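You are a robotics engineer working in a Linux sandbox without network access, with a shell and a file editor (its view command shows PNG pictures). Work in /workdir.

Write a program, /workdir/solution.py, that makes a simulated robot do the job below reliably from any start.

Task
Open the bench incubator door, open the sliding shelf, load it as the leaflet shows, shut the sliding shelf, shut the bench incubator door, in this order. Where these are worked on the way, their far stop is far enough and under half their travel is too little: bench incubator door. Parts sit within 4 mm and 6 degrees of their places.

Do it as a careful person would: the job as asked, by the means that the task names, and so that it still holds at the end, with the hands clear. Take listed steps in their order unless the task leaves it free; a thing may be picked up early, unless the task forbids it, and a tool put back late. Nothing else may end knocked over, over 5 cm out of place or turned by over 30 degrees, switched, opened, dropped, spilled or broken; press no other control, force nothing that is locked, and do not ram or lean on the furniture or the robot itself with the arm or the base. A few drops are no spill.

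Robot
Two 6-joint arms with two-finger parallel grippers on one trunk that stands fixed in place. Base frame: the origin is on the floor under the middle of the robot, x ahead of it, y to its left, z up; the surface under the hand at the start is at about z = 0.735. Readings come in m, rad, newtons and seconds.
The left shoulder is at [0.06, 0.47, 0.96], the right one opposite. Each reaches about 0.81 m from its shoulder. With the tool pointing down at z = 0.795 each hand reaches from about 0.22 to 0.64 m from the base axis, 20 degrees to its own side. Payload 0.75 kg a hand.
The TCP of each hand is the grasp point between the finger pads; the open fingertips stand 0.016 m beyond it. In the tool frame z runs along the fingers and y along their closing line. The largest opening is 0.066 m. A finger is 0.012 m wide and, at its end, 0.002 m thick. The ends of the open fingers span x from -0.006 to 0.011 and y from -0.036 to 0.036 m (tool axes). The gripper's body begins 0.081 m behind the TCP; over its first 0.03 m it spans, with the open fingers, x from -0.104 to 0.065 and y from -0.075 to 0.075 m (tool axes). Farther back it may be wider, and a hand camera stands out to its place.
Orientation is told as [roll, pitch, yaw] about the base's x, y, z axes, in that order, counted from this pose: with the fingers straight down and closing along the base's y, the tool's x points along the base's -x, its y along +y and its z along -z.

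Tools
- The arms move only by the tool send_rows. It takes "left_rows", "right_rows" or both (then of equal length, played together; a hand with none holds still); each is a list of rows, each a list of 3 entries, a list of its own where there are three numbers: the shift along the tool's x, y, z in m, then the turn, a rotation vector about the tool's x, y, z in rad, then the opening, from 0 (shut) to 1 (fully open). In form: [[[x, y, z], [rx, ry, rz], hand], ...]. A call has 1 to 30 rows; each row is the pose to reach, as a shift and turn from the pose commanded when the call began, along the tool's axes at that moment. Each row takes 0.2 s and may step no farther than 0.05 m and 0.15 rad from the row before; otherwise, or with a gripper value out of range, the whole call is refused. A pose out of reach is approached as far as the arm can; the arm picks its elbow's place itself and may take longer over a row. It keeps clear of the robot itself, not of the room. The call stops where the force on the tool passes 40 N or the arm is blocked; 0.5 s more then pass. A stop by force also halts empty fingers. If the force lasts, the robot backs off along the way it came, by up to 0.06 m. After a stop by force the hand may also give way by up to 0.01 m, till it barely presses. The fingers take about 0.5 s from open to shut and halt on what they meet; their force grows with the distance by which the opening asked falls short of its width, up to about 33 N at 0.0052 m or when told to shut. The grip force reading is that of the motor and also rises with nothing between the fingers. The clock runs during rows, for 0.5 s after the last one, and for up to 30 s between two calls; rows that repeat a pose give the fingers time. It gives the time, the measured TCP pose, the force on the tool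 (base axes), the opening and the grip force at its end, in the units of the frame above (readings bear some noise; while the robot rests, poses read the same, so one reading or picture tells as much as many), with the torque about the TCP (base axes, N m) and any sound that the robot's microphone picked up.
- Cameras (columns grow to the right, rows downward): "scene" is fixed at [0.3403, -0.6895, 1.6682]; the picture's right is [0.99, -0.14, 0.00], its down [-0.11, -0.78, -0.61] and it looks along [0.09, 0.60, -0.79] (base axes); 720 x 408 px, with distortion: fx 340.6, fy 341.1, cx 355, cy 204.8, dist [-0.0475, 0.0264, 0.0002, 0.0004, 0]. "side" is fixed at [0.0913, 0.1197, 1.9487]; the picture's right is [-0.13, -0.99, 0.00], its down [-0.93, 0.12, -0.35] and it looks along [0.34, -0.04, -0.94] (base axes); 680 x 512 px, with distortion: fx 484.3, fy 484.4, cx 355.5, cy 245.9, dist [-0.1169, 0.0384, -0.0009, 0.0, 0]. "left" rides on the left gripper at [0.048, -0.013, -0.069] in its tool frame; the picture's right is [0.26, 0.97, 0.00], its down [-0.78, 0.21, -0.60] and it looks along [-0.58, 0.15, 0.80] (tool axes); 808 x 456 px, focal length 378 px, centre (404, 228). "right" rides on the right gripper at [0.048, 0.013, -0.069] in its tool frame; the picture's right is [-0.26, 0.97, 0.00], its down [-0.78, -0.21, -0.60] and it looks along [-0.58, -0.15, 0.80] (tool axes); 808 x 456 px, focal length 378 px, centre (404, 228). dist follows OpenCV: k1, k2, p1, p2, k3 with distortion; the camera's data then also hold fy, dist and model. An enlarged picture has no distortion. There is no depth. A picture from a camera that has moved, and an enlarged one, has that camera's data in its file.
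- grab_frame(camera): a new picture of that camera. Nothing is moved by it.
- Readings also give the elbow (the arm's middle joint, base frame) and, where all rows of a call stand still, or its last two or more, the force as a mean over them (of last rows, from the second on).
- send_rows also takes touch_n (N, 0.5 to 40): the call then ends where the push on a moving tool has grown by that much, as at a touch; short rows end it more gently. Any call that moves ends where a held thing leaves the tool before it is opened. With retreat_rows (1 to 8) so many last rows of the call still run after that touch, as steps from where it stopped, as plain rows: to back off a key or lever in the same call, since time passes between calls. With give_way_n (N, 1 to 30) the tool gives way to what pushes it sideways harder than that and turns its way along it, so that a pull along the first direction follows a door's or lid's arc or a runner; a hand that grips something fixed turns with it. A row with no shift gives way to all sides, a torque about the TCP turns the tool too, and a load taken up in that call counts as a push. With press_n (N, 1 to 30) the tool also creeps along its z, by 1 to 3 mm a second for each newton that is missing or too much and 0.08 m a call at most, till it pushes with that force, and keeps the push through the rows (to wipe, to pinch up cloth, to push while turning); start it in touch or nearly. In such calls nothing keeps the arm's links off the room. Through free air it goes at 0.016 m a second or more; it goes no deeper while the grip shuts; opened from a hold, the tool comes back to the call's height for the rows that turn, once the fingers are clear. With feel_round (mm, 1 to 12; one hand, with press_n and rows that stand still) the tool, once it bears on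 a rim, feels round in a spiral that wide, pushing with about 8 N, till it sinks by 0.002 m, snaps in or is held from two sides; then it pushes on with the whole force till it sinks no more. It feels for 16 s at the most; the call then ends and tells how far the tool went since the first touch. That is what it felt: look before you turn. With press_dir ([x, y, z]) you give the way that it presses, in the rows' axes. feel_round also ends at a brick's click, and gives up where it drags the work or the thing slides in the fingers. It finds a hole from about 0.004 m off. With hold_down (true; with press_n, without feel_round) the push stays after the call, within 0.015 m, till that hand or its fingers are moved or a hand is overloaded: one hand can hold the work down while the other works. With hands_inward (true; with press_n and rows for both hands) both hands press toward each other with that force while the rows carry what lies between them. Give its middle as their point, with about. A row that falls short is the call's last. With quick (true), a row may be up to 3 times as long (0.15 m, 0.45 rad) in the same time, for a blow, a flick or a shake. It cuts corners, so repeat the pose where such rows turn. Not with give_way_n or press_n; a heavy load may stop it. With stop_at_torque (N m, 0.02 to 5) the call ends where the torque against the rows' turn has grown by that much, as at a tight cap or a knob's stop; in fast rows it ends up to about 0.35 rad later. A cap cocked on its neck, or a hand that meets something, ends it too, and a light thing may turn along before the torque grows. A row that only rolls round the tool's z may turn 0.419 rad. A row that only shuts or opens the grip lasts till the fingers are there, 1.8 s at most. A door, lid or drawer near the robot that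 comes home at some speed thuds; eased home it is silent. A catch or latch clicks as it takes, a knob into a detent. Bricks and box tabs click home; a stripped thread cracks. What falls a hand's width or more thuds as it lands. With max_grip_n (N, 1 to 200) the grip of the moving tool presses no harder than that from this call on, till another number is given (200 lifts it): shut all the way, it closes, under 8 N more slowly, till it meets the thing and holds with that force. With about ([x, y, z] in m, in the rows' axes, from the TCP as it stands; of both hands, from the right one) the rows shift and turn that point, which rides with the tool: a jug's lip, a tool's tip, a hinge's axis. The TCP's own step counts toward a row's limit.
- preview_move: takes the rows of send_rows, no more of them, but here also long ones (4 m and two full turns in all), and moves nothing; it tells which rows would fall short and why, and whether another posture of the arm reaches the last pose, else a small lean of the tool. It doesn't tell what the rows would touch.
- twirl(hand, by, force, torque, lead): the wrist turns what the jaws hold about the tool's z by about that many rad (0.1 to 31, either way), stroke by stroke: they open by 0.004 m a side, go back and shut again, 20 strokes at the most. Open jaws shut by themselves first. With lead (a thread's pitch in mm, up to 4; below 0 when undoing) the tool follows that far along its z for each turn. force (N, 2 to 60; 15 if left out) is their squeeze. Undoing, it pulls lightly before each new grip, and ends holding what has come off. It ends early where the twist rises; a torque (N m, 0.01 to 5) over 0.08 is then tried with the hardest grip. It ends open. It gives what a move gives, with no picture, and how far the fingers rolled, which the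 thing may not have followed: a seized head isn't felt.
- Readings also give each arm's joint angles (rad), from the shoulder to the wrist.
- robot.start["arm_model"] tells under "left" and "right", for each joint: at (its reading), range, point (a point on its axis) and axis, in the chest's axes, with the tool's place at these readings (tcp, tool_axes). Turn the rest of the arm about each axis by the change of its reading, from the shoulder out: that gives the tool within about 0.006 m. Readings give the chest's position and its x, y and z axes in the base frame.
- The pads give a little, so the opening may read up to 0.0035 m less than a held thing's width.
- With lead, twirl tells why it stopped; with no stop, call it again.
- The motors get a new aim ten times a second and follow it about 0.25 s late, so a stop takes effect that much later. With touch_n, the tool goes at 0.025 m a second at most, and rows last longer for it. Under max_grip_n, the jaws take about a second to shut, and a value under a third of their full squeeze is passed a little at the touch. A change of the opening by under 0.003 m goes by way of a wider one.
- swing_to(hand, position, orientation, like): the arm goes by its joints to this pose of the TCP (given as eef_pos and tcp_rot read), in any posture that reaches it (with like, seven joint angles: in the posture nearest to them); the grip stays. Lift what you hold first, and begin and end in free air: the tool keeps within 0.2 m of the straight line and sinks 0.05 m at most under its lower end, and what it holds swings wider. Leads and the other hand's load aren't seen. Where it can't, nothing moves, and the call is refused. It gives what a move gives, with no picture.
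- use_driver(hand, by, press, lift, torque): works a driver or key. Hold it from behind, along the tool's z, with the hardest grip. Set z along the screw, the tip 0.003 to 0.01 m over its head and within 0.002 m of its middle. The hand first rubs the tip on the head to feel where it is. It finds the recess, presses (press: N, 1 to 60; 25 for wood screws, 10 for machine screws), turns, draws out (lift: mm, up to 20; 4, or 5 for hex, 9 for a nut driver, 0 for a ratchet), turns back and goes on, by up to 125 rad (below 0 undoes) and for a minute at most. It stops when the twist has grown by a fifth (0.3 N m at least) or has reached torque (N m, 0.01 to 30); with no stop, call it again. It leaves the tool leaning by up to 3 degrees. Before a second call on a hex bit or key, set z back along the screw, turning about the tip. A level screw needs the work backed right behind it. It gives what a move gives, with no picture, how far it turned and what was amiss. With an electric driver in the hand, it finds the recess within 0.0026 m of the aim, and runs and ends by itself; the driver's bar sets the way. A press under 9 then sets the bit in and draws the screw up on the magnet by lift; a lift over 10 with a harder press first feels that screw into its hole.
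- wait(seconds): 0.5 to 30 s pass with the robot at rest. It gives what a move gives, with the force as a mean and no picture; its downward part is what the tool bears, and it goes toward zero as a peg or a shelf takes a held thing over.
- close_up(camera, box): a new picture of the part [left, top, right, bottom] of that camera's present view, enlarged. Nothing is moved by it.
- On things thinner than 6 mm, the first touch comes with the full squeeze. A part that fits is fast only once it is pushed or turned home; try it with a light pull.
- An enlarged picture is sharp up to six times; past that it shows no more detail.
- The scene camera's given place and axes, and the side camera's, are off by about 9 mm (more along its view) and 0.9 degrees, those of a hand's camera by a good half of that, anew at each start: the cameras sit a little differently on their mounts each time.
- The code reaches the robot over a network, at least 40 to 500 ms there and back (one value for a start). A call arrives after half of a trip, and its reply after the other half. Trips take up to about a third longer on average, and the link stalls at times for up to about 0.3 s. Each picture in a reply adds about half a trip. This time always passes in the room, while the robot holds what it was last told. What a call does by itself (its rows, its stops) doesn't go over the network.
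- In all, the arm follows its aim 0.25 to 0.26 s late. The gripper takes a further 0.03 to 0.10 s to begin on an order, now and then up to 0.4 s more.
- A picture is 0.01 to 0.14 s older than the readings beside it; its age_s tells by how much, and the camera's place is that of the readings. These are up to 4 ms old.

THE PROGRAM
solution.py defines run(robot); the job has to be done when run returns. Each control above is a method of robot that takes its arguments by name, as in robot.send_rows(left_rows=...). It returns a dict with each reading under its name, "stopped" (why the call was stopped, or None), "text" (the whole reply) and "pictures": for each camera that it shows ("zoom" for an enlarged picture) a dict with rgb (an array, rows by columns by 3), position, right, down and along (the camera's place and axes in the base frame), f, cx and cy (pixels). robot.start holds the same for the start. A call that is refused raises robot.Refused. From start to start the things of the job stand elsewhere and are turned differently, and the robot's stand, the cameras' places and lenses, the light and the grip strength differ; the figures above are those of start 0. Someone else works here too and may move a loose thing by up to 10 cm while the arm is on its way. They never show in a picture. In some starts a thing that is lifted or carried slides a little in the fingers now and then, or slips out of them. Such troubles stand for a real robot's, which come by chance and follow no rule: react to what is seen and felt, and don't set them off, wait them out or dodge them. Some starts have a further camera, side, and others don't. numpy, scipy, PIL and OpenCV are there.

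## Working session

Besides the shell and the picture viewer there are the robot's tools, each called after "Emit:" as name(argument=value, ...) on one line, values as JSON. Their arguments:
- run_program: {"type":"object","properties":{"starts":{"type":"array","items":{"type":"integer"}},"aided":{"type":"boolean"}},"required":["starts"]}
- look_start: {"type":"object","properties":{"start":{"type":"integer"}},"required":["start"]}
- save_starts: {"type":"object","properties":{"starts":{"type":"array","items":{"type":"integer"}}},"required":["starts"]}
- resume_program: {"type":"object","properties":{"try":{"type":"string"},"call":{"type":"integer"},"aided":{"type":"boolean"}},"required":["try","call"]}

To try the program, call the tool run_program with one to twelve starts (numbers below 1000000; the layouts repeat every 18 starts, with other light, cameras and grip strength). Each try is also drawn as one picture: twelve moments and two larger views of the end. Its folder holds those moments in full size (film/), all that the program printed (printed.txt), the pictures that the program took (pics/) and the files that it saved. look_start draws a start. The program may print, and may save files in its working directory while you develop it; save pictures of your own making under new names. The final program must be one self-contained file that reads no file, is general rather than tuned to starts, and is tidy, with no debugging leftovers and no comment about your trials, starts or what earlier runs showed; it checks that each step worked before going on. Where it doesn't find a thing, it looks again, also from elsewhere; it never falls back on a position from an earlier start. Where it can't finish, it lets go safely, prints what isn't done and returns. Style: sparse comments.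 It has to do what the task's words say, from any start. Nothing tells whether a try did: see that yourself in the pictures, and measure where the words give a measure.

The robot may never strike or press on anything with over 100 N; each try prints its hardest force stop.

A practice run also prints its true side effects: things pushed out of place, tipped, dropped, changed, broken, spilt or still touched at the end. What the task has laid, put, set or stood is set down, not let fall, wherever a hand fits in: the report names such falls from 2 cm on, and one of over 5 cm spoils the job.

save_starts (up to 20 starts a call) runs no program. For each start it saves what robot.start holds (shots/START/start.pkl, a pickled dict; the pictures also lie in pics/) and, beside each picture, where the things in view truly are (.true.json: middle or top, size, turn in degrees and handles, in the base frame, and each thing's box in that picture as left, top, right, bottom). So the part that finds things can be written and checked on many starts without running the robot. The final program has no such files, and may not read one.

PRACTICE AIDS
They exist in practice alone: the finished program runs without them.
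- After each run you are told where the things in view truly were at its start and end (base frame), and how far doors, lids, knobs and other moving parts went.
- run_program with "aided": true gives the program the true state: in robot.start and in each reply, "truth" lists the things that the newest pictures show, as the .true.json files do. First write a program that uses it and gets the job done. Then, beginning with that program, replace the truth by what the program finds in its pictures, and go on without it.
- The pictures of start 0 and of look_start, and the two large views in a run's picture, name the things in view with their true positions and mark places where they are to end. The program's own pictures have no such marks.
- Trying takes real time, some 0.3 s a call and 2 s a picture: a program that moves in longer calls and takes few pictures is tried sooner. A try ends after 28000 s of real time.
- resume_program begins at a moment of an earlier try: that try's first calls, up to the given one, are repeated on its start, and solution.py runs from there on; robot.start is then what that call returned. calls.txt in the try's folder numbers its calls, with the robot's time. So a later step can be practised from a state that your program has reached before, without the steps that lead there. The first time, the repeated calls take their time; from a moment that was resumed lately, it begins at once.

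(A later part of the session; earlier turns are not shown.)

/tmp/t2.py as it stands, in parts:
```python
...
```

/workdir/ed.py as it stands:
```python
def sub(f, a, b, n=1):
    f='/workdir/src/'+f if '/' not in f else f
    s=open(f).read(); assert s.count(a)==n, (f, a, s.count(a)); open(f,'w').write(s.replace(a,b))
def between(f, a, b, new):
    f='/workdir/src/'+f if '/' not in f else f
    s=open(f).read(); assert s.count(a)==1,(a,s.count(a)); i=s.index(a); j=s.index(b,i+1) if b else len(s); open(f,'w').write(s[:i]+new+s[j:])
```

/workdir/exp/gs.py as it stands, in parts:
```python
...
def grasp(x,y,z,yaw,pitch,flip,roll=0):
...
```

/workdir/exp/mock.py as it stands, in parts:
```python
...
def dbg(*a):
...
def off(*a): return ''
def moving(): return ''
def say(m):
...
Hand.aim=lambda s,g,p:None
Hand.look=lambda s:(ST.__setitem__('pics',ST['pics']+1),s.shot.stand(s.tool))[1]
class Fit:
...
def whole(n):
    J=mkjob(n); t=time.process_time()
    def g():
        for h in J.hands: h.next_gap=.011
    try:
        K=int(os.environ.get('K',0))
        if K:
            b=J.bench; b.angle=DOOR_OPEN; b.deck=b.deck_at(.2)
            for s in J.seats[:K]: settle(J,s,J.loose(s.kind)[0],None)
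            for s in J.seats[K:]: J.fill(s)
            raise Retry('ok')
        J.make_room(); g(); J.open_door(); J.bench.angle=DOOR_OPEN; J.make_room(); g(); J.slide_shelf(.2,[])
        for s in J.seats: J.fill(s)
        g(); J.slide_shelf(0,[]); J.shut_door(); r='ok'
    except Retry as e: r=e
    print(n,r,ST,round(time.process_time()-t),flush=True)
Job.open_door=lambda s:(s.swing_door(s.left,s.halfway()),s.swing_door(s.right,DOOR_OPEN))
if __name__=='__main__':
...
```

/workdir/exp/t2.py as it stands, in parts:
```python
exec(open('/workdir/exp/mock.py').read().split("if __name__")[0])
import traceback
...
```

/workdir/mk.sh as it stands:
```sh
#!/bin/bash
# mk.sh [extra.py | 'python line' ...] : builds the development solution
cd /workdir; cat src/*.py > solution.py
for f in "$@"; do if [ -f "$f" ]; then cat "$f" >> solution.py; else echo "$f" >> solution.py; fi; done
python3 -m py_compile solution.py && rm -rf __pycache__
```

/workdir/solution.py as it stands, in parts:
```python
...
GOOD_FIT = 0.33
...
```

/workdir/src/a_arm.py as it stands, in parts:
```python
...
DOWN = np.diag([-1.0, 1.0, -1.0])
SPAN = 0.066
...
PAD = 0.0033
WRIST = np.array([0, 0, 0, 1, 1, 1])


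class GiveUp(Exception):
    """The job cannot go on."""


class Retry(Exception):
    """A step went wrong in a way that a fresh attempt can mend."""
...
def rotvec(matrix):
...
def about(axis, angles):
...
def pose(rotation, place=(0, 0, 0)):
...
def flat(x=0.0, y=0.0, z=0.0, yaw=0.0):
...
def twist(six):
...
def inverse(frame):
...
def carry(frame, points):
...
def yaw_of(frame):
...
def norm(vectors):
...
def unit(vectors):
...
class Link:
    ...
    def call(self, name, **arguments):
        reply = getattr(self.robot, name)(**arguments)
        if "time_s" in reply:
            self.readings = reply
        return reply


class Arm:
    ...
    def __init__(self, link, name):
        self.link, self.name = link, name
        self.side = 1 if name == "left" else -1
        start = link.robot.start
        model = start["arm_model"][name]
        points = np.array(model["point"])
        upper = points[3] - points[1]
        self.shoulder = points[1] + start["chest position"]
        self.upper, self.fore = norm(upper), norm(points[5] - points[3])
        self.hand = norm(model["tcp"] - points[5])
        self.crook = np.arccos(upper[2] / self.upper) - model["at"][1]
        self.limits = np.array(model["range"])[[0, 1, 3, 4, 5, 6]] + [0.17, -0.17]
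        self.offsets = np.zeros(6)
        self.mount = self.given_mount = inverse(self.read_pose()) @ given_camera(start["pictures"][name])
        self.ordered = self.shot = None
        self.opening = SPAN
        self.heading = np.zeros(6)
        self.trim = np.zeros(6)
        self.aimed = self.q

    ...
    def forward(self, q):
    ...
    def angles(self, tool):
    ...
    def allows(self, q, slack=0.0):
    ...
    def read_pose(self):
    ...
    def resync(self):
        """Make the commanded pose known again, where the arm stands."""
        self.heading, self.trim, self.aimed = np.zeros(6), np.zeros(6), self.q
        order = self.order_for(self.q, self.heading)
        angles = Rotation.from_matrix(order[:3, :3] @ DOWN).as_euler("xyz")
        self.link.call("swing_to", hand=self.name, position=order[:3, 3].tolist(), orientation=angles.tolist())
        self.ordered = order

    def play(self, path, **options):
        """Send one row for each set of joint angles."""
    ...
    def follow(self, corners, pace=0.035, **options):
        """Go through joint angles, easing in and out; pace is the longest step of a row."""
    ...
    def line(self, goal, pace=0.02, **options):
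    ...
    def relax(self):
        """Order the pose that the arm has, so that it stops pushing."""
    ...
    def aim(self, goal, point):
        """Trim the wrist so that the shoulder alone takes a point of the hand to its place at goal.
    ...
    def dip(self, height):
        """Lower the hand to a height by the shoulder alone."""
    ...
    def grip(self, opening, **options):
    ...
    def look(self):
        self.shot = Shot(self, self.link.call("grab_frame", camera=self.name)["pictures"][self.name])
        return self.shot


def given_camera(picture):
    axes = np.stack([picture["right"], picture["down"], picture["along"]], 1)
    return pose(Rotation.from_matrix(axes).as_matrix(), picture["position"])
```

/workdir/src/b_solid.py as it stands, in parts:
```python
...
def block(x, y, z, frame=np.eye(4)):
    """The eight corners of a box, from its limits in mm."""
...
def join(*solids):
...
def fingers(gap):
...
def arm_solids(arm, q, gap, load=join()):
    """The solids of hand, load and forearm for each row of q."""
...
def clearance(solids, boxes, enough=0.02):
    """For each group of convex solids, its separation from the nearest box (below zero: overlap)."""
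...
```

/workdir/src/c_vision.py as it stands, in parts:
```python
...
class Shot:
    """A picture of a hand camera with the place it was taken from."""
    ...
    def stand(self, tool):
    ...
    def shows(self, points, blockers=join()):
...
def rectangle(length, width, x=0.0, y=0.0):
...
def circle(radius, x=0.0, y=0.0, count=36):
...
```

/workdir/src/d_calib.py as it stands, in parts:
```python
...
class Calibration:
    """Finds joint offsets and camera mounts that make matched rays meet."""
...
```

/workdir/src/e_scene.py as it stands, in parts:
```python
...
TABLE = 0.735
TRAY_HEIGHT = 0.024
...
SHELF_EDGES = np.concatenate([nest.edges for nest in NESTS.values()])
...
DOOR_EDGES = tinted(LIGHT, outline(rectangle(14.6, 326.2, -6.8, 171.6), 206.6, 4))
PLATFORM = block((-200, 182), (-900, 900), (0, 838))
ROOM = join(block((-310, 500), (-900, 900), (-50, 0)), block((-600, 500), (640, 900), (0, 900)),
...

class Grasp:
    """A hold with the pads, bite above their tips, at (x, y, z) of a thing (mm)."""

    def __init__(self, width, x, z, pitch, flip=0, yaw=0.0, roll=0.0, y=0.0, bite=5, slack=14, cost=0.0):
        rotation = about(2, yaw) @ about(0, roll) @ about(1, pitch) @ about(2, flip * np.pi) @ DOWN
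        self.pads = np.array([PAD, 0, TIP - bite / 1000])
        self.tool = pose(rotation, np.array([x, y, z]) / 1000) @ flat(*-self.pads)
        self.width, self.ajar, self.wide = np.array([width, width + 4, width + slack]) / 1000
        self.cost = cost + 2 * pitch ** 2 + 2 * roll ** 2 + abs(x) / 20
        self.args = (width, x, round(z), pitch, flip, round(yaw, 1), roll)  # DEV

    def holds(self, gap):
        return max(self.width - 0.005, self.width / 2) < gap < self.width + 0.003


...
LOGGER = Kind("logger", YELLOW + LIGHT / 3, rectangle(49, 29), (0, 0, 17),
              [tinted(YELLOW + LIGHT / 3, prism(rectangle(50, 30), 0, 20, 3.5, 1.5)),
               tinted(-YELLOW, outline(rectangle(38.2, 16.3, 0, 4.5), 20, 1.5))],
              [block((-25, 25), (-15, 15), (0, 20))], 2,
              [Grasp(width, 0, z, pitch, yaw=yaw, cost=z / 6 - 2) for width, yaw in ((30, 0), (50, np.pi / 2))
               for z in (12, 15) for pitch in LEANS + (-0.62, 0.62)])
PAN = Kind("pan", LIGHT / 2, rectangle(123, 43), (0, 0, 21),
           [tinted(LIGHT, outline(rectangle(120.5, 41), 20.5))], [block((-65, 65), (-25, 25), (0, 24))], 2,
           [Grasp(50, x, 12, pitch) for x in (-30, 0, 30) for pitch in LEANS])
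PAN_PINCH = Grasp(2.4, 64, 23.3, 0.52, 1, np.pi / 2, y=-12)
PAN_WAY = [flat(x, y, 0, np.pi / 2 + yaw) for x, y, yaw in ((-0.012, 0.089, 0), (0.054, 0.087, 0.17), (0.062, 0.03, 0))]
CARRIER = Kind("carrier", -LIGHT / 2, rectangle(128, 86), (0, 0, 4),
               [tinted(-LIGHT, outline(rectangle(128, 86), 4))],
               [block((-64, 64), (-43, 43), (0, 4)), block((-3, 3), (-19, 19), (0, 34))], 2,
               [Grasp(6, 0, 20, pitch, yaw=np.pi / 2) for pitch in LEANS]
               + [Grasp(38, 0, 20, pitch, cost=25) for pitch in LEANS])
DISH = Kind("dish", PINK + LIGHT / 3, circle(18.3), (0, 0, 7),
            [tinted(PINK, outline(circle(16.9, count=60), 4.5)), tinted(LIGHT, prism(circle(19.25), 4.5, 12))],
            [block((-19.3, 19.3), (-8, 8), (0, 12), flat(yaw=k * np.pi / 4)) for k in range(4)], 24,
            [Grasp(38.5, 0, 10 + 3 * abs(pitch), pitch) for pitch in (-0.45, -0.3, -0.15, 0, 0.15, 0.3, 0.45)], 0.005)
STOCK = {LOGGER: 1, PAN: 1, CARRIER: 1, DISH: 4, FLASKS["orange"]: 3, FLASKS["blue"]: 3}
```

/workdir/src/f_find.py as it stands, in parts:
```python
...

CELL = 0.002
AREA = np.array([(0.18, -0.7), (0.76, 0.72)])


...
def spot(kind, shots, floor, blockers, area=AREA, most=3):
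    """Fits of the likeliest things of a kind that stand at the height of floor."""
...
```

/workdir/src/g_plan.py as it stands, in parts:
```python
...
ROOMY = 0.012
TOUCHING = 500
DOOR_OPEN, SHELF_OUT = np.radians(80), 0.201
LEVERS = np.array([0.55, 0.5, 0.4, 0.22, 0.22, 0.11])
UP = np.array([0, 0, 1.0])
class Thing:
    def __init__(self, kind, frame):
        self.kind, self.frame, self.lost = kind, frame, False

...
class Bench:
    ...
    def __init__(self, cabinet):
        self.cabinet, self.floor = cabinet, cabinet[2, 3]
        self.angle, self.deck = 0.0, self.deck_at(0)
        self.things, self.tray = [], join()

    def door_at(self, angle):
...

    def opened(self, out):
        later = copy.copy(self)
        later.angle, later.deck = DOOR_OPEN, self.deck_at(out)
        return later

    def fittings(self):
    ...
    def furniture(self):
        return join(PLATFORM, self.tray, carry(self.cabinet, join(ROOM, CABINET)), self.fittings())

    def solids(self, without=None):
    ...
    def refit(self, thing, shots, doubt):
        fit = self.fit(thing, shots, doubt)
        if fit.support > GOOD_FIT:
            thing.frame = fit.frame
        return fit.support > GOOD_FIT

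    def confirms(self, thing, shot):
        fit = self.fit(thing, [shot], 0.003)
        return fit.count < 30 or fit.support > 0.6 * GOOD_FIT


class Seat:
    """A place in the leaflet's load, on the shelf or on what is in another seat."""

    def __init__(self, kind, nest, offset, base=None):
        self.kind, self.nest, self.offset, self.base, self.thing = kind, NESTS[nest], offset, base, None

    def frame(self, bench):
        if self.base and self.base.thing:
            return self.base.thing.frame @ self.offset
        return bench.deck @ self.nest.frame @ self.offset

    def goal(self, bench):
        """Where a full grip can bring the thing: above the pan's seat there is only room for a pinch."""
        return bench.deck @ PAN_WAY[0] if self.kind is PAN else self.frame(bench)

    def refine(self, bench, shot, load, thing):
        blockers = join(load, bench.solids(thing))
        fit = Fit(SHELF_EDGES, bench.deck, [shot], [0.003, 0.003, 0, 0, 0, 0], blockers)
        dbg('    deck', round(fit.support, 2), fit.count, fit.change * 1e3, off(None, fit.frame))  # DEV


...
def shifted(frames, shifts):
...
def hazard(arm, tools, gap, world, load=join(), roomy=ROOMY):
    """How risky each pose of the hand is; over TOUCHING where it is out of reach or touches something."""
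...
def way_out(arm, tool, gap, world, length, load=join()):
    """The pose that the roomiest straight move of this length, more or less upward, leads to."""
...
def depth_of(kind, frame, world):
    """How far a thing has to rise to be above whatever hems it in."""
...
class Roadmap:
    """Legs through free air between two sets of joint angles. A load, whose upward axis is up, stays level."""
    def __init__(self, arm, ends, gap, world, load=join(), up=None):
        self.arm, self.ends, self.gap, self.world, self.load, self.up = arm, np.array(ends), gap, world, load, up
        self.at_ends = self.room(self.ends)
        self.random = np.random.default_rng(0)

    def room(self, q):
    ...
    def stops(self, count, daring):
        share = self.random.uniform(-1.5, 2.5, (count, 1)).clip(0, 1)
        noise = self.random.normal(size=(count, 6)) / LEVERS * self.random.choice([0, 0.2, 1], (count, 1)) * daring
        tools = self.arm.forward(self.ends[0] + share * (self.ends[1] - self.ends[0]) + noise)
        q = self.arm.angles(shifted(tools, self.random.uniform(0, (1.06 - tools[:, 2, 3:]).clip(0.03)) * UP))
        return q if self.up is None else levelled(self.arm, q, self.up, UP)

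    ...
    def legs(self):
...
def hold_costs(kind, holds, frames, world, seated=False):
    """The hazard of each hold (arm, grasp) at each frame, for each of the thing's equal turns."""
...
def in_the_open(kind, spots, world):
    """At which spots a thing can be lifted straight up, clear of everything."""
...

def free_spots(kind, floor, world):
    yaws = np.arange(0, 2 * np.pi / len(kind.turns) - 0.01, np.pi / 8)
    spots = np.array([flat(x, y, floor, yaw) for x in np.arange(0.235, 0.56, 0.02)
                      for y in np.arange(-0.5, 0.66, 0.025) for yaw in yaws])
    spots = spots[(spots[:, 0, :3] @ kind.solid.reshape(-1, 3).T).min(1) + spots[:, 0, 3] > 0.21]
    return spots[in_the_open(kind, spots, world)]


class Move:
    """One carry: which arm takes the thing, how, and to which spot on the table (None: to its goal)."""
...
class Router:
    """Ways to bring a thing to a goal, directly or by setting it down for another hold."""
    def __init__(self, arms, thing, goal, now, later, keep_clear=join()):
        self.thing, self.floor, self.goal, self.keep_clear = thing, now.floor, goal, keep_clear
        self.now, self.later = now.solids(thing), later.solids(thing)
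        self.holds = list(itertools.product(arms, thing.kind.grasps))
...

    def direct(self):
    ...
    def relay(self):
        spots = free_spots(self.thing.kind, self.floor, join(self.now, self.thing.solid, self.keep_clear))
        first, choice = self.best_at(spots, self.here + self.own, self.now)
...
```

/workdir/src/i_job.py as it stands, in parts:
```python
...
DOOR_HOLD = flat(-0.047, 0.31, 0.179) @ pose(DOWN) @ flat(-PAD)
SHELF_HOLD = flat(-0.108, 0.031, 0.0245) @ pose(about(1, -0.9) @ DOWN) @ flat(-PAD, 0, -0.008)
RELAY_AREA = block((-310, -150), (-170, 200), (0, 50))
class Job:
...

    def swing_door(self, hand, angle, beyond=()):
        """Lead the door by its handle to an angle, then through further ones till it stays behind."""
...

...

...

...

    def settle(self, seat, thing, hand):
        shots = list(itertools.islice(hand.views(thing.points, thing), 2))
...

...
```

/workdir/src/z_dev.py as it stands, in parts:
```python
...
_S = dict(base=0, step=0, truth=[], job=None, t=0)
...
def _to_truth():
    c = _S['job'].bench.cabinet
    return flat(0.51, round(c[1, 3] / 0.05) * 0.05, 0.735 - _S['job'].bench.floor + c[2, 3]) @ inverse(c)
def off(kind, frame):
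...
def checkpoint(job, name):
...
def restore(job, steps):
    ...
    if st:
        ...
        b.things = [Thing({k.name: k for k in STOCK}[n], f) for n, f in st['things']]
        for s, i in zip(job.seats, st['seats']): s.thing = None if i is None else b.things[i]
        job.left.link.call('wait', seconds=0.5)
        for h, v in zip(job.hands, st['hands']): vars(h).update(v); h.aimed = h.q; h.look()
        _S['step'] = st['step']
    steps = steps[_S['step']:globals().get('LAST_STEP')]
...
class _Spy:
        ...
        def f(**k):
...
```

```bash
cd /workdir; export OMP_NUM_THREADS=1; cat > src/h_hand.py <<'E'


# ---------------------------------------------------------------- handling

GAZES = np.array([about(2, yaw) @ about(1, lean) @ about(0, roll) @ DOWN for yaw in np.arange(16) * np.pi / 8
                  for lean in (-0.7, -0.35, 0, 0.3, 0.6) for roll in (-0.35, 0, 0.35)])


class Hand(Arm):
    """An arm that knows the bench and handles the things on it."""

    def __init__(self, link, name):
        super().__init__(link, name)
        self.rest = flat(0.27, self.side * 0.45, 1.05) @ pose(DOWN)
        self.bench = self.other = self.thing = self.held = self.grasp = None

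    @property
    def load(self):
        return carry(self.held, self.thing.kind.solid) if self.thing else join()

    @property
    def width(self):
        return self.grasp.width if self.thing else self.opening

    @property
    def world(self):
        return self.bench.solids(self.thing)

    def park(self):
        if norm((self.tool - self.rest)[:3, 3]) > 0.02:
            self.travel(self.rest)

    def travel(self, tool):
        if tool is not self.rest:
            self.other.park()
        self.trim = np.zeros(6)
        up, pace = (self.held[:3, 2], 0.03) if self.thing else (None, 0.04)
        for leg in Roadmap(self, [self.aimed, self.angles(tool)], self.width, self.world, self.load, up).legs():
            self.follow(leg[1:], pace)

    def clear_of(self, tool, length):
        return way_out(self, tool, self.width, self.world, length, self.load)

    def back_off(self, length):
        self.line(self.clear_of(self.forward(self.aimed), length), 0.012)

    def views(self, points, without=None, distances=(0.17, 0.22, 0.28)):
        """Pictures of these points, each from another side."""
        sight = carry(self.mount, np.outer(distances, unit(np.array([0, -0.3, 1]))))
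        tools = np.concatenate([pose(GAZES, points.mean(0) - GAZES @ reach) for reach in sight])
        tools = tools[hazard(self, tools, SPAN, self.world, roomy=0.03) < 1]
        blockers, sights = self.bench.solids(without), (tools @ self.mount)[:, :3, 3] - points.mean(0)
        shown = np.array([copy.copy(self.open_shot).stand(tool).shows(points, blockers).mean() for tool in tools])
        merit = shown + 0.7 * unit(sights)[:, 2] - norm(sights) + RANDOM.normal(0, 0.02, len(tools))
        while (shown > 0.15).any():
            effort = norm((self.angles(tools) - self.aimed) * LEVERS)
            best = np.argmax(merit - 0.4 * effort + (shown > 0.15) * 100)
            self.travel(tools[best])
            if self.opening < SPAN:
                self.grip(SPAN)
            yield self.watch()
            shown[best] = 0
            merit -= 0.5 * np.exp(-(norm(unit(sights) - unit(sights[best])) / 0.4) ** 2)

    def watch(self):
        """Take a picture, and note which of the things that it should show are gone."""
        shot = self.look()
        blockers = carry(shot.tool, self.load)
        for thing in self.bench.things:
            if thing is not self.thing and not thing.seated and not thing.lost:
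                thing.lost = self.bench.misses(thing, shot, blockers)
        return shot

    def find_again(self, thing):
        """Look at a thing where it is believed to be."""
        for shot in itertools.islice(self.views(thing.points, thing), 2):
            if self.bench.refit(thing, [shot], 0.008):
                return shot
        thing.lost = True
        raise Retry(f"the {thing.kind.name} is not where it was")

    def reach(self, tool, tolerance=0.002):
        self.line(tool, 0.012)
        for _ in range(2):
            dbg('      reach', (self.tool - tool)[:3, 3] * 1e3)  # DEV
            if norm((self.tool - tool)[:3, 3]) < tolerance:
                return
            self.trim += 0.7 * (self.aimed - self.q).clip(-0.012, 0.012)
            self.play([self.aimed] * 2)
        if norm((self.tool - tool)[:3, 3]) > 0.005:
            raise Retry(f"something is in the way of the {self.name} hand")

    def pick(self, thing, grasp):
        kind, shots = thing.kind, [self.find_again(thing)]
        world = self.bench.solids(thing)
        hold = kind.turns[hold_costs(kind, [(self, grasp)], thing.frame, world).argmin()] @ grasp.tool
        self.opening = grasp.wide
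        self.travel(self.clear_of(thing.frame @ hold, 0.035))
        shots.append(self.watch())
        if thing.lost:
            raise Retry(f"the {kind.name} has moved")
        self.bench.refit(thing, shots, 0.003)
        thing.lost = True
        self.reach(thing.frame @ hold)
        self.grip(0)
        dbg('    gripped', kind.name, self.gap, grasp.width)  # DEV
        if not grasp.holds(self.gap):
            self.grip(grasp.wide)
            raise Retry(f"the grip missed the {kind.name}")
        slip = inverse(self.tool) @ thing.frame @ hold
        self.held = twist(np.r_[slip[:3, 3] * [1, 0, 1], rotvec(slip[:3, :3]) * [0, 1, 0]]) @ inverse(hold)
        self.thing, self.grasp, thing.lost = thing, grasp, False
        self.line(shifted(self.forward(self.aimed), max(depth_of(kind, thing.frame, world) + 0.002, 0.015) * UP), 0.008)
        self.see_load()

    def see_load(self):
        """Measure how the thing lies between the fingers."""
        if not self.grasp.holds(self.gap):
            raise Retry(f"the {self.thing.kind.name} slipped out")
        shot, give = self.watch(), 0.1 if self.width < 0.004 else 0.01
        fit = Fit(self.thing.kind.edges, shot.tool @ self.held, [shot], [0.006, 0.001, 0.006, give, 0.15, give],
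                  self.world, shot.tool @ flat(*self.grasp.pads))
        dbg('    load', self.thing.kind.name, round(fit.support, 2), fit.count, fit.change * 1e3, self.gap, off(self.thing.kind, fit.frame))  # DEV
        if fit.support > GOOD_FIT:
            self.held = inverse(shot.tool) @ fit.frame
        return shot

    def suited(self, frames):
        """That one of the frames, in any of the load's equal turns, which gives the hand most room."""
        frames = (frames[..., None, :, :] @ self.thing.kind.turns).reshape(-1, 4, 4)
        costs = hazard(self, frames @ inverse(self.held), self.grasp.ajar, self.world)
        return frames[np.argmin(costs + 10 * norm((frames - self.tool)[:, :3, 3]))]

    def bring(self, frame):
        """Carry the load to just above a frame."""
        depth = depth_of(self.thing.kind, frame, self.world)
        near = self.clear_of(self.holding_at(frame, depth), 0.025)
        self.back_off(0.02)
        self.travel(near)
        self.see_load()
        self.line(self.holding_at(frame, depth), 0.008)

    def holding_at(self, frame, lift=0.0):
        tool = frame @ inverse(self.held)
        q = self.angles(tool)
        if not self.allows(q, 0.06) or clearance(arm_solids(self, q[None], self.width), self.world)[0] < -0.002:
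            raise Retry(f"the hand has no room to set the {self.thing.kind.name} down as it is held")
        return shifted(tool, lift * UP)

    def above(self, frame):
        return (self.tool - frame @ inverse(self.held))[2, 3]

    def set_down(self, frames):
        frame = self.suited(frames)
        self.bring(frame)
        for press in (0.001, 0.003):
            self.line(self.holding_at(frame, -press), 0.005)
            if self.above(frame) < 0.001:
                break
        dbg('    down', self.above(frame) * 1e3)  # DEV
        if self.above(frame) > 0.004:
            raise Retry(f"the {self.thing.kind.name} met something on its way down")
        self.release(self.grasp.wide, 0.035)

    def insert(self, seat, frame):
        """Lower the load, which is just above the frame, into its seat."""
        kind, turned = self.thing.kind, inverse(seat.frame(self.bench)) @ frame
        depth = depth_of(kind, frame, self.world)
        for attempt in range(4):
            seat.refine(self.bench, self.see_load(), carry(self.tool, self.load), self.thing)
            frame = seat.frame(self.bench) @ turned
            self.aim(self.holding_at(frame, depth - 0.005), self.held[:3, 3])
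            entered = max(depth - 0.013, -0.002)
            self.dip(self.holding_at(frame, entered)[2, 3])
            dbg('    dipped', depth, (self.tool @ self.held - frame)[:3, 3] * 1e3)  # DEV
            if self.above(frame) < depth - 0.007:
                self.line(self.holding_at(frame, -0.002), 0.008)
                dbg('    lowered', (self.tool @ self.held - frame)[:3, 3] * 1e3)  # DEV
                if self.above(frame) < 0.003:
                    return self.release(self.grasp.ajar, 0.03 + depth)
            self.line(self.holding_at(frame, depth + 0.001), 0.008)
        raise Retry(f"the {kind.name} does not go into its place")

    def release(self, opening, length):
        self.relax()
        if self.thing:
            self.thing.frame, self.thing = self.tool @ self.held, None
        self.grip(opening)
        self.back_off(length)

    def recover(self):
        """Get clear after a mishap, and set down what is still in the hand."""
        self.trim = np.zeros(6)
        self.relax()
        if self.thing and not self.grasp.holds(self.gap):
            self.thing.lost = True
            self.release(self.grasp.ajar, 0.03)
        elif self.thing:
            self.back_off(0.03)
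            self.see_load()
            self.set_down(free_spots(self.thing.kind, self.world))
        elif clearance(arm_solids(self, self.q[None], self.width), self.world)[0] < ROOMY:
            self.back_off(0.035)
E
python3 - <<'E'
from ed import *
sub('a_arm.py','''class GiveUp(Exception):
    """The job cannot go on."""


''','')
sub('a_arm.py','WRIST = np.array([0, 0, 0, 1, 1, 1])\n','WRIST = np.array([0, 0, 0, 1, 1, 1])\nRANDOM = np.random.default_rng(0)\n')
sub('a_arm.py','''        reply = getattr(self.robot, name)(**arguments)
''','''        try:
            reply = getattr(self.robot, name)(**arguments)
        except self.robot.Refused as refusal:
            raise Retry(f"{name} was refused: {refusal}") from None
''')
sub('a_arm.py','self.ordered = self.shot = None','self.ordered = self.open_shot = None')
sub('a_arm.py','''        self.link.call("swing_to", hand=self.name, position=order[:3, 3].tolist(), orientation=angles.tolist())
        self.ordered = order''','''        self.ordered = self.read_pose()
        self.link.call("swing_to", hand=self.name, position=order[:3, 3].tolist(), orientation=angles.tolist())
        self.ordered = order''')
between('a_arm.py','        self.shot = Shot(','def given_camera','''        shot = Shot(self, self.link.call("grab_frame", camera=self.name)["pictures"][self.name])
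        if self.opening == SPAN:
            self.open_shot = shot
        return shot


''')
sub('e_scene.py','rectangle(123, 43), (0, 0, 21)','rectangle(123, 43), (0, 0, 20)')
sub('e_scene.py','rectangle(120.5, 41), 20.5)','rectangle(120.5, 41), 19.4)')
between('e_scene.py','PLATFORM = ','class Grasp','''GROUND = join(block((-200, 182), (-900, 900), (0, 838)), block((200, 1000), (-900, 900), (0, 1000 * TABLE)))
ROOM = join(block((-600, 500), (640, 900), (0, 900)), block((10, 300), (195, 640), (0, 85)),
            block((70, 300), (195, 640), (0, 285)))


''')
sub('f_find.py','CELL = 0.002\n','CELL = 0.002\nGOOD_FIT = 0.33\n')
sub('g_plan.py','join(PLATFORM,','join(GROUND,')
sub('g_plan.py','self.cabinet, self.floor = cabinet, cabinet[2, 3]','self.cabinet = cabinet')
sub('g_plan.py','self.kind, self.frame, self.lost = kind, frame, False','self.kind, self.frame = kind, frame\n        self.lost = self.seated = False')
sub('g_plan.py','def free_spots(kind, floor, world)','def free_spots(kind, world)')
sub('g_plan.py','flat(x, y, floor, yaw)','flat(x, y, TABLE, yaw)')
sub('g_plan.py','self.thing, self.floor, self.goal, self.keep_clear = thing, now.floor, goal, keep_clear','self.thing, self.goal, self.keep_clear = thing, goal, keep_clear')
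sub('g_plan.py','self.thing.kind, self.floor, join','self.thing.kind, join')
sub('g_plan.py','        self.random = np.random.default_rng(0)\n','')
sub('g_plan.py','self.random.','RANDOM.',4)
sub('g_plan.py','            thing.frame = fit.frame\n','            thing.frame, thing.lost = fit.frame, False\n')
between('g_plan.py','    def confirms','class Seat','''    def misses(self, thing, shot, blockers):
        """Whether a picture has a good view of a thing's place, and the thing is not there."""
        blockers, sight = join(blockers, self.solids(thing)), shot.eye - thing.frame[:3, 3]
        if norm(sight) > 0.3 or unit(sight)[2] < 0.6 or shot.shows(thing.points, blockers).mean() < 0.4:
            return False
        fit = Fit(thing.kind.edges, thing.frame, [shot], [0.003, 0.003, 0.002, 0, 0, 0.03], blockers)
        if fit.support < GOOD_FIT: dbg('    MISSES?', thing.kind.name, round(fit.support, 2), fit.count, sight, off(thing.kind, thing.frame))  # DEV
        return fit.count > 30 and fit.support < 0.6 * GOOD_FIT


''')
between('i_job.py','    def swing_door',None,'''    def swing_door(self, hand, angles):
        """Lead the door by its handle through these angles, till it stays behind."""
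        bench = self.bench
        hand.opening = 0.036
        hold = bench.door_at(bench.angle) @ DOOR_HOLD
        hand.travel(shifted(hold, 0.06 * UP))
        hand.reach(hold)
        hand.grip(0)
        start = bench.angle - bench.bearing(hand.tool)
        try:
            if not 0.008 < hand.gap < 0.015:
                raise Retry("the grip missed the door's handle")
            for before, angle in itertools.pairwise([bench.angle, *angles]):
                arc = [bench.door_at(step) @ DOOR_HOLD for step in np.linspace(before, angle, 12)[1:]]
                hand.follow(hand.angles(arc), 0.012)
                dbg('   door', np.degrees([angle, start + bench.bearing(hand.tool)]), hand.link.readings[hand.name + '_wrist_force'])  # DEV
                if (angle - start - bench.bearing(hand.tool)) * np.sign(angle - before) > 0.013 and angle != angles[0]:
                    break
        finally:
            bench.angle = start + bench.bearing(hand.tool)
            hand.release(0.036, 0.05)
            self.see_door(hand)

    def see_door(self, hand):
        bench = self.bench
        frame = bench.door_at(bench.angle)
        for shot in itertools.islice(hand.views(carry(frame, DOOR_EDGES[DOOR_EDGES[:, 0, 1] > 0.2, 0])), 3):
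            fit = Fit(DOOR_EDGES, frame, [shot], [0, 0, 0, 0, 0, 0.06], bench.solids())
            dbg('   see door', round(fit.support, 2), fit.count, np.degrees([bench.angle, bench.angle + fit.change[5]]), moving())  # DEV
            if fit.support > GOOD_FIT:
                bench.angle += fit.change[5]
                return

    def halfway(self):
        """The angle of the door at which its handle is as near to one arm as to the other."""
        return min(np.linspace(0.3, 1.2, 30), key=lambda angle: abs((self.bench.door_at(angle) @ DOOR_HOLD)[1, 3]))

    def open_door(self):
        if self.bench.angle < self.halfway() - 0.1:
            self.swing_door(self.left, [self.halfway()])
        self.swing_door(self.right, np.radians(np.arange(78, 96, 0.7)))
        if self.bench.angle < np.radians(78):
            raise Retry("the door is not open far enough")

    def shut_door(self):
        if self.bench.angle > self.halfway() + 0.1:
            self.swing_door(self.right, [self.halfway()])
        self.swing_door(self.left, np.radians(np.arange(1.5, -3, -0.7)))
        if self.bench.angle > np.radians(1):
            raise Retry("the door is not shut")

    def slide_shelf(self, places):
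        """Lead the shelf by its handle through these places, till it stays behind."""
        bench, hand = self.bench, self.left
        hand.opening = 0.03
        hold = bench.deck @ SHELF_HOLD
        hand.travel(hold @ flat(z=-0.05))
        hand.reach(hold)
        hand.grip(0)
        start, way = hand.tool[0, 3], np.sign(places[-1] - places[0])
        try:
            if not 0.005 < hand.gap < 0.013:
                raise Retry("the grip missed the shelf's handle")
            for place in places:
                hand.line(bench.deck @ flat(bench.out - place) @ SHELF_HOLD, 0.008)
                dbg('   shelf', place, bench.out + start - hand.tool[0, 3], hand.link.readings[hand.name + '_wrist_force'])  # DEV
                if (place - bench.out - start + hand.tool[0, 3]) * way > 0.006 and place != places[0]:
                    break
        finally:
            bench.slide(bench.deck @ flat(hand.tool[0, 3] - start))
            hand.release(0.03, 0.045)
            self.see_shelf()

    def see_shelf(self):
        bench = self.bench
        shots = list(itertools.islice(self.left.views(carry(bench.deck, SHELF_EDGES[::20, 0] + 0.002 * UP)), 3))
        fit = Fit(SHELF_EDGES, bench.deck, shots, [0.012, 0.004, 0.003, 0, 0, 0.012], bench.solids())
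        dbg('   see shelf', len(shots), round(fit.support, 2), fit.count, fit.change * 1e3, off(None, fit.frame), moving())  # DEV
        if fit.support > GOOD_FIT:
            bench.slide(fit.frame)

    def open_shelf(self):
        self.slide_shelf(SHELF_OUT + np.array([-0.008, -0.003, 0.001]))
        if self.bench.out < SHELF_OUT - 0.005:
            raise Retry("the shelf is not out far enough")

    def shut_shelf(self):
        self.slide_shelf(np.arange(0.005, -0.02, -0.003))
        if self.bench.out > 0.003:
            raise Retry("the shelf is not shut")

    def loose(self, *kinds):
        return [thing for kind in kinds for thing in self.bench.things if thing.kind is kind and not thing.seated]

    def carry_out(self, move):
        say(move)  # DEV
        if move.cost > TOUCHING:
            raise Retry(f"there is no way to move the {move.thing.kind.name}")
        move.arm.pick(move.thing, move.grasp)
        if move.spot is not None:
            move.arm.set_down(move.spot)
            self.seek_lost()

    def goal_of(self, thing, bench):
        return next(seat for seat in self.seats if seat.kind is thing.kind and not seat.thing).goal(bench)

    def make_room(self):
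        """Move aside what the open door and shelf would cover, unless that is easier once the door is open."""
        bench, later = self.bench, self.bench.opened(SHELF_OUT)
        keep_clear = join(later.fittings(), carry(bench.cabinet, RELAY_AREA))
        self.seek_lost()
        for thing in self.loose(*STOCK) * 2:
            goal = self.goal_of(thing, later)
            if (in_the_open(thing.kind, thing.frame[None], keep_clear)[0]
                    and (thing.kind.raised or Router(self.hands, thing, goal, later, later).here.min() < 40)):
                continue
            move, put_off = (Router(self.hands, thing, goal, now, later, keep_clear).relay()
                             for now in (bench, bench.opened(0)))
            if move.cost < min(TOUCHING, put_off.cost + 20):
                self.carry_out(move)

    def next_move(self, seat):
        """The best carry toward filling a seat. What lies astray on the shelf is dealt with first."""
        bench = self.bench
        astray = [thing for thing in self.loose(*STOCK) if bench.on_shelf(thing)]
        for thing in astray:
            if thing.kind is not seat.kind:
                return Router(self.hands, thing, self.goal_of(thing, bench), bench, bench).relay()
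        if astray and seat.kind is PAN:
            return Move(0, astray[0], (self.left, PAN_PINCH))
        routers = [Router(self.hands, thing, seat.goal(bench), bench, bench) for thing in astray or self.loose(seat.kind)]
        move = min((router.direct() for router in routers), key=lambda move: move.cost)
        if seat.kind is PAN:
            move.spot = seat.goal(bench)
        if move.cost > min(TOUCHING, routers[0].there.min() + 40):
            move = min([move] + [router.relay() for router in routers], key=lambda move: move.cost)
        return move

    def fill(self, seat):
        for _ in range(8):
            self.seek_lost()
            move = self.next_move(seat)
            self.carry_out(move)
            if move.spot is None:
                hand, frame = move.arm, move.arm.suited(seat.frame(self.bench))
                if seat.kind is PAN:
                    self.thread_pan(frame)
                else:
                    hand.bring(frame)
                hand.insert(seat, frame)
                if self.check(seat, move.thing, hand):
                    return
        raise Retry(f"the {seat.kind.name} does not get into its place")

    def thread_pan(self, frame):
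        """Take the pinched pan, just above the guides, behind the posts to its seat."""
        hand = self.left
        ahead = [stop for stop in self.bench.deck @ PAN_WAY[1:] if stop[1, 3] < hand.thing.frame[1, 3] + 0.02]
        for stop in [*ahead, frame]:
            hand.line(hand.holding_at(stop, 0.017), 0.01)
            hand.see_load()
        hand.line(hand.holding_at(frame, 0.011), 0.008)

    def check(self, seat, thing, hand):
        """Look whether a thing sits flat in its seat."""
        bench, kind = self.bench, thing.kind
        shots = list(itertools.islice(hand.views(thing.points, thing), 2))
        fit = Fit(kind.edges, thing.frame, shots, [0.006, 0.006, 0.006, 0.12, 0.12, 0 if kind.round else 0.1],
                  bench.solids(thing))
        frame = min(seat.frame(bench) @ kind.turns, key=lambda frame: abs(yaw_of(inverse(frame) @ fit.frame)))
        errors = (carry(fit.frame, kind.solid) - carry(frame, kind.solid)).reshape(-1, 3)
        dbg('    CHECK', round(fit.support, 2), fit.count, fit.change * 1e3, off(kind, fit.frame), 'seat', off(kind, frame), 'err', errors.mean(0) * 1e3, errors[:, 2].max() * 1e3)  # DEV
        thing.frame, thing.lost = fit.frame, fit.support < 0.6 * GOOD_FIT
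        thing.seated = not thing.lost and norm(errors.mean(0)[:2]) < 0.003 and errors[:, 2].max() < 0.0045
        seat.thing = thing if thing.seated else None
        if thing.seated:
            thing.frame = seat.frame(bench) @ flat(*(inverse(seat.frame(bench)) @ fit.frame)[:2, 3], 0,
                                                   yaw_of(inverse(frame) @ fit.frame))
        return thing.seated

    def seek_lost(self):
        for thing in self.bench.things * 2:
            if thing.lost:
                self.seek(thing)

    def seek(self, thing):
        """Look for a thing, first where it was last and then all over the bench."""
        bench, kind, last = self.bench, thing.kind, thing.frame[:2, 3]
        places = sorted(itertools.product((0.3, 0.48), np.arange(-0.5, 0.6, 0.18)), key=lambda place: norm(place - last))
        for place in np.array([last, *places]):
            hand = self.left if place[1] > bench.cabinet[1, 3] - 0.12 else self.right
            points = np.c_[circle(0.05, *place, 12), np.full(12, TABLE + 0.03)]
            points = np.vstack([points, points + 0.07 * UP])
            shots = list(itertools.islice(hand.views(points, thing, (0.24, 0.3)), 4))
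            others = join(*[other.solid for other in bench.things if not other.lost])
            fits = [fit for floor in TABLE + np.array([0, TRAY_HEIGHT, 0.092, 0.114, 0.144])
                    for fit in spot(kind, shots, floor, join(bench.furniture(), others), place + [[-0.16], [0.16]])]
            fits = [fit for fit in fits if fit.support > GOOD_FIT and fit.count > 80
                    and clearance(carry(fit.frame, kind.solid)[None], others)[0] > -0.004]
            dbg('   SEEK', kind.name, place * 1e3, len(shots), [(f.frame[:3, 3] * 1e3, round(float(f.support), 2), f.count, off(kind, f.frame)) for f in fits])  # DEV
            if fits:
                thing.frame, thing.lost = max(fits, key=lambda fit: fit.support).frame, False
                return
        raise Retry(f"the {kind.name} cannot be found")

    def steps(self):
        return [("looking over the bench", self.survey), ("making room for the door", self.make_room),
                ("opening the door", self.open_door), ("making room for the shelf", self.make_room),
                ("opening the shelf", self.open_shelf),
                *[(f"loading a {seat.kind.name}", lambda seat=seat: self.fill(seat)) for seat in self.seats],
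                ("shutting the shelf", self.shut_shelf), ("shutting the door", self.shut_door),
                ("clearing the hands", self.left.park)]

    def insist(self, step):
        """Do a step, getting clear and starting afresh after each mishap. Returns the last one if it never works."""
        mishap = None
        for _ in range(5):
            try:
                if mishap and self.bench:
                    for hand in self.hands:
                        hand.recover()
                return step()
            except Retry as latest:
                mishap = latest
                dbg('!!!! RETRY', mishap)  # DEV
        return mishap


def run(robot):
    job = Job(robot)
    steps = job.steps()
    steps = restore(job, steps)  # DEV
    for number, (name, step) in enumerate(steps):
        checkpoint(job, name)  # DEV
        mishap = job.insist(step)
        if mishap:
            print(f"Stopped while {name}: {mishap}. Not done:", ", ".join(name for name, _ in steps[number:]))
            return
''')
sub('g_plan.py','''    def opened(self''','''    def bearing(self, tool):
        """The angle of the door at which its handle would be at this hand."""
        x, y = (inverse(self.door_at(0)) @ tool)[:2, 3]
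        return np.arctan2(-x, y)

    def on_shelf(self, thing):
        return thing.frame[2, 3] > self.deck[2, 3] - 0.01

    def slide(self, deck):
        for thing in filter(self.on_shelf, self.things):
            thing.frame = deck @ inverse(self.deck) @ thing.frame
        self.deck = deck

    def opened(self''')
sub('e_scene.py','PAN_WAY = [flat(x, y, 0, np.pi / 2 + yaw) for x, y, yaw in ((-0.012, 0.089, 0), (0.054, 0.087, 0.17), (0.062, 0.03, 0))]','PAN_WAY = np.array([flat(-0.012, 0.089), flat(0.054, 0.087, 0, 0.17), flat(0.062, 0.03)]) @ flat(yaw=np.pi / 2)')
sub('e_scene.py','STOCK = {LOGGER: 1, PAN: 1, CARRIER: 1, DISH: 4,','STOCK = {DISH: 4, LOGGER: 1, CARRIER: 1, PAN: 1,')
sub('z_dev.py',"0.735 - _S['job'].bench.floor + c[2, 3]","c[2, 3]")
sub('z_dev.py',"s.thing = None if i is None else b.things[i]\n","s.thing = None if i is None else b.things[i]\n        for s in job.seats:\n            if s.thing: s.thing.seated = True\n")
sub('z_dev.py',"h.aimed = h.q; h.look()","h.aimed = h.q; h.open_shot = h.look()")
between('/workdir/exp/mock.py','def settle','_legs=','''def settle(s,seat,t,h): t.frame=seat.frame(s.bench); seat.thing=t; t.seated=True; return True
''')
sub('/workdir/exp/mock.py','s.shot.stand','s.open_shot.stand')
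sub('/workdir/exp/mock.py','h.shot=','h.open_shot=')
sub('/workdir/exp/mock.py','J.slide_shelf(.2,[])','J.open_shelf()')
sub('/workdir/exp/mock.py','J.slide_shelf(0,[])','J.slide_shelf([.005,0])')
sub('/workdir/exp/mock.py','(s.swing_door(s.left,s.halfway()),s.swing_door(s.right,DOOR_OPEN))','(s.swing_door(s.left,[s.halfway()]),s.swing_door(s.right,[DOOR_OPEN]))')
E
(python3 exp/t2.py 8 > /tmp/m4.txt 2>&1 &  (python3 exp/t2.py 5) > /tmp/m2.txt 2>&1; wait); cat /tmp/m4.txt /tmp/m2.txt
```

```text
['carry_out', 'sd', 'set_down', 'bring', 'travel', 'L']
[ 0.33  0.52  1.95  1.11  0.54 -1.86] [ 0.46 -0.23  0.79] [ 0.19  0.55 -0.81] [-0.26 -0.77 -0.58] True
  up [21.2  26.96 30.   30.   30.   30.   30.   30.   30.  ] [1 1 1 1 1 1 1 1 1]
  free 225 conn 101 jumps 1
[ 1.3   0.82  1.41 -0.82  0.67  1.5 ] [0.3  0.05 0.78] [ 0.54  0.22 -0.81] [-0.75 -0.31 -0.58] True
  up [ 6.34 -3.05 -8.08 -8.08  9.87 30.   30.   30.   30.  ] [1 1 1 1 1 1 1 1 1]
  free 213 conn 1 jumps 0
8 no free way for the right arm {'rows': 1975, 'pics': 41, 'moves': 8, 'worst': np.float64(90.6171292516029), 'margin': 0.02} 22
5 ok {'rows': 6124, 'pics': 137, 'moves': 22, 'worst': np.float64(202.32369932689187), 'margin': 0.011} 47
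```

```bash
cd /workdir; export OMP_NUM_THREADS=1; python3 - <<'E'
from ed import *
between('g_plan.py','        totals = hold_costs(self.thing.kind','        return totals.min(0)','''        low, high = (hold_costs(self.thing.kind, [self.holds[k] for k in order], shifted(spots, lift * UP), world)
                     for lift in (0, 0.06))
        totals = (low + high.clip(0, 100)).min(2) + costs[order, None]
''')
E
./mk.sh
(python3 exp/t2.py 8 > /tmp/m4.txt 2>&1 &  (python3 exp/t2.py 9) > /tmp/m2.txt 2>&1; wait); cat /tmp/m4.txt /tmp/m2.txt
```

```text
['carry_out', 'sd', 'set_down', 'bring', 'travel', 'L']
[ 0.33  0.52  1.95  1.11  0.54 -1.86] [ 0.46 -0.23  0.79] [ 0.19  0.55 -0.81] [-0.26 -0.77 -0.58] True
  up [21.2  26.96 30.   30.   30.   30.   30.   30.   30.  ] [1 1 1 1 1 1 1 1 1]
  free 225 conn 101 jumps 1
[ 1.3   0.82  1.41 -0.82  0.67  1.5 ] [0.3  0.05 0.78] [ 0.54  0.22 -0.81] [-0.75 -0.31 -0.58] True
  up [ 6.34 -3.05 -8.08 -8.08  9.87 30.   30.   30.   30.  ] [1 1 1 1 1 1 1 1 1]
  free 213 conn 1 jumps 0
8 no free way for the right arm {'rows': 1975, 'pics': 41, 'moves': 8, 'worst': np.float64(108.50177640346863), 'margin': 0.02} 28
9 the pan does not get into its place {'rows': 2067, 'pics': 45, 'moves': 10, 'worst': np.float64(198.6008379358591), 'margin': 0.02} 18
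```

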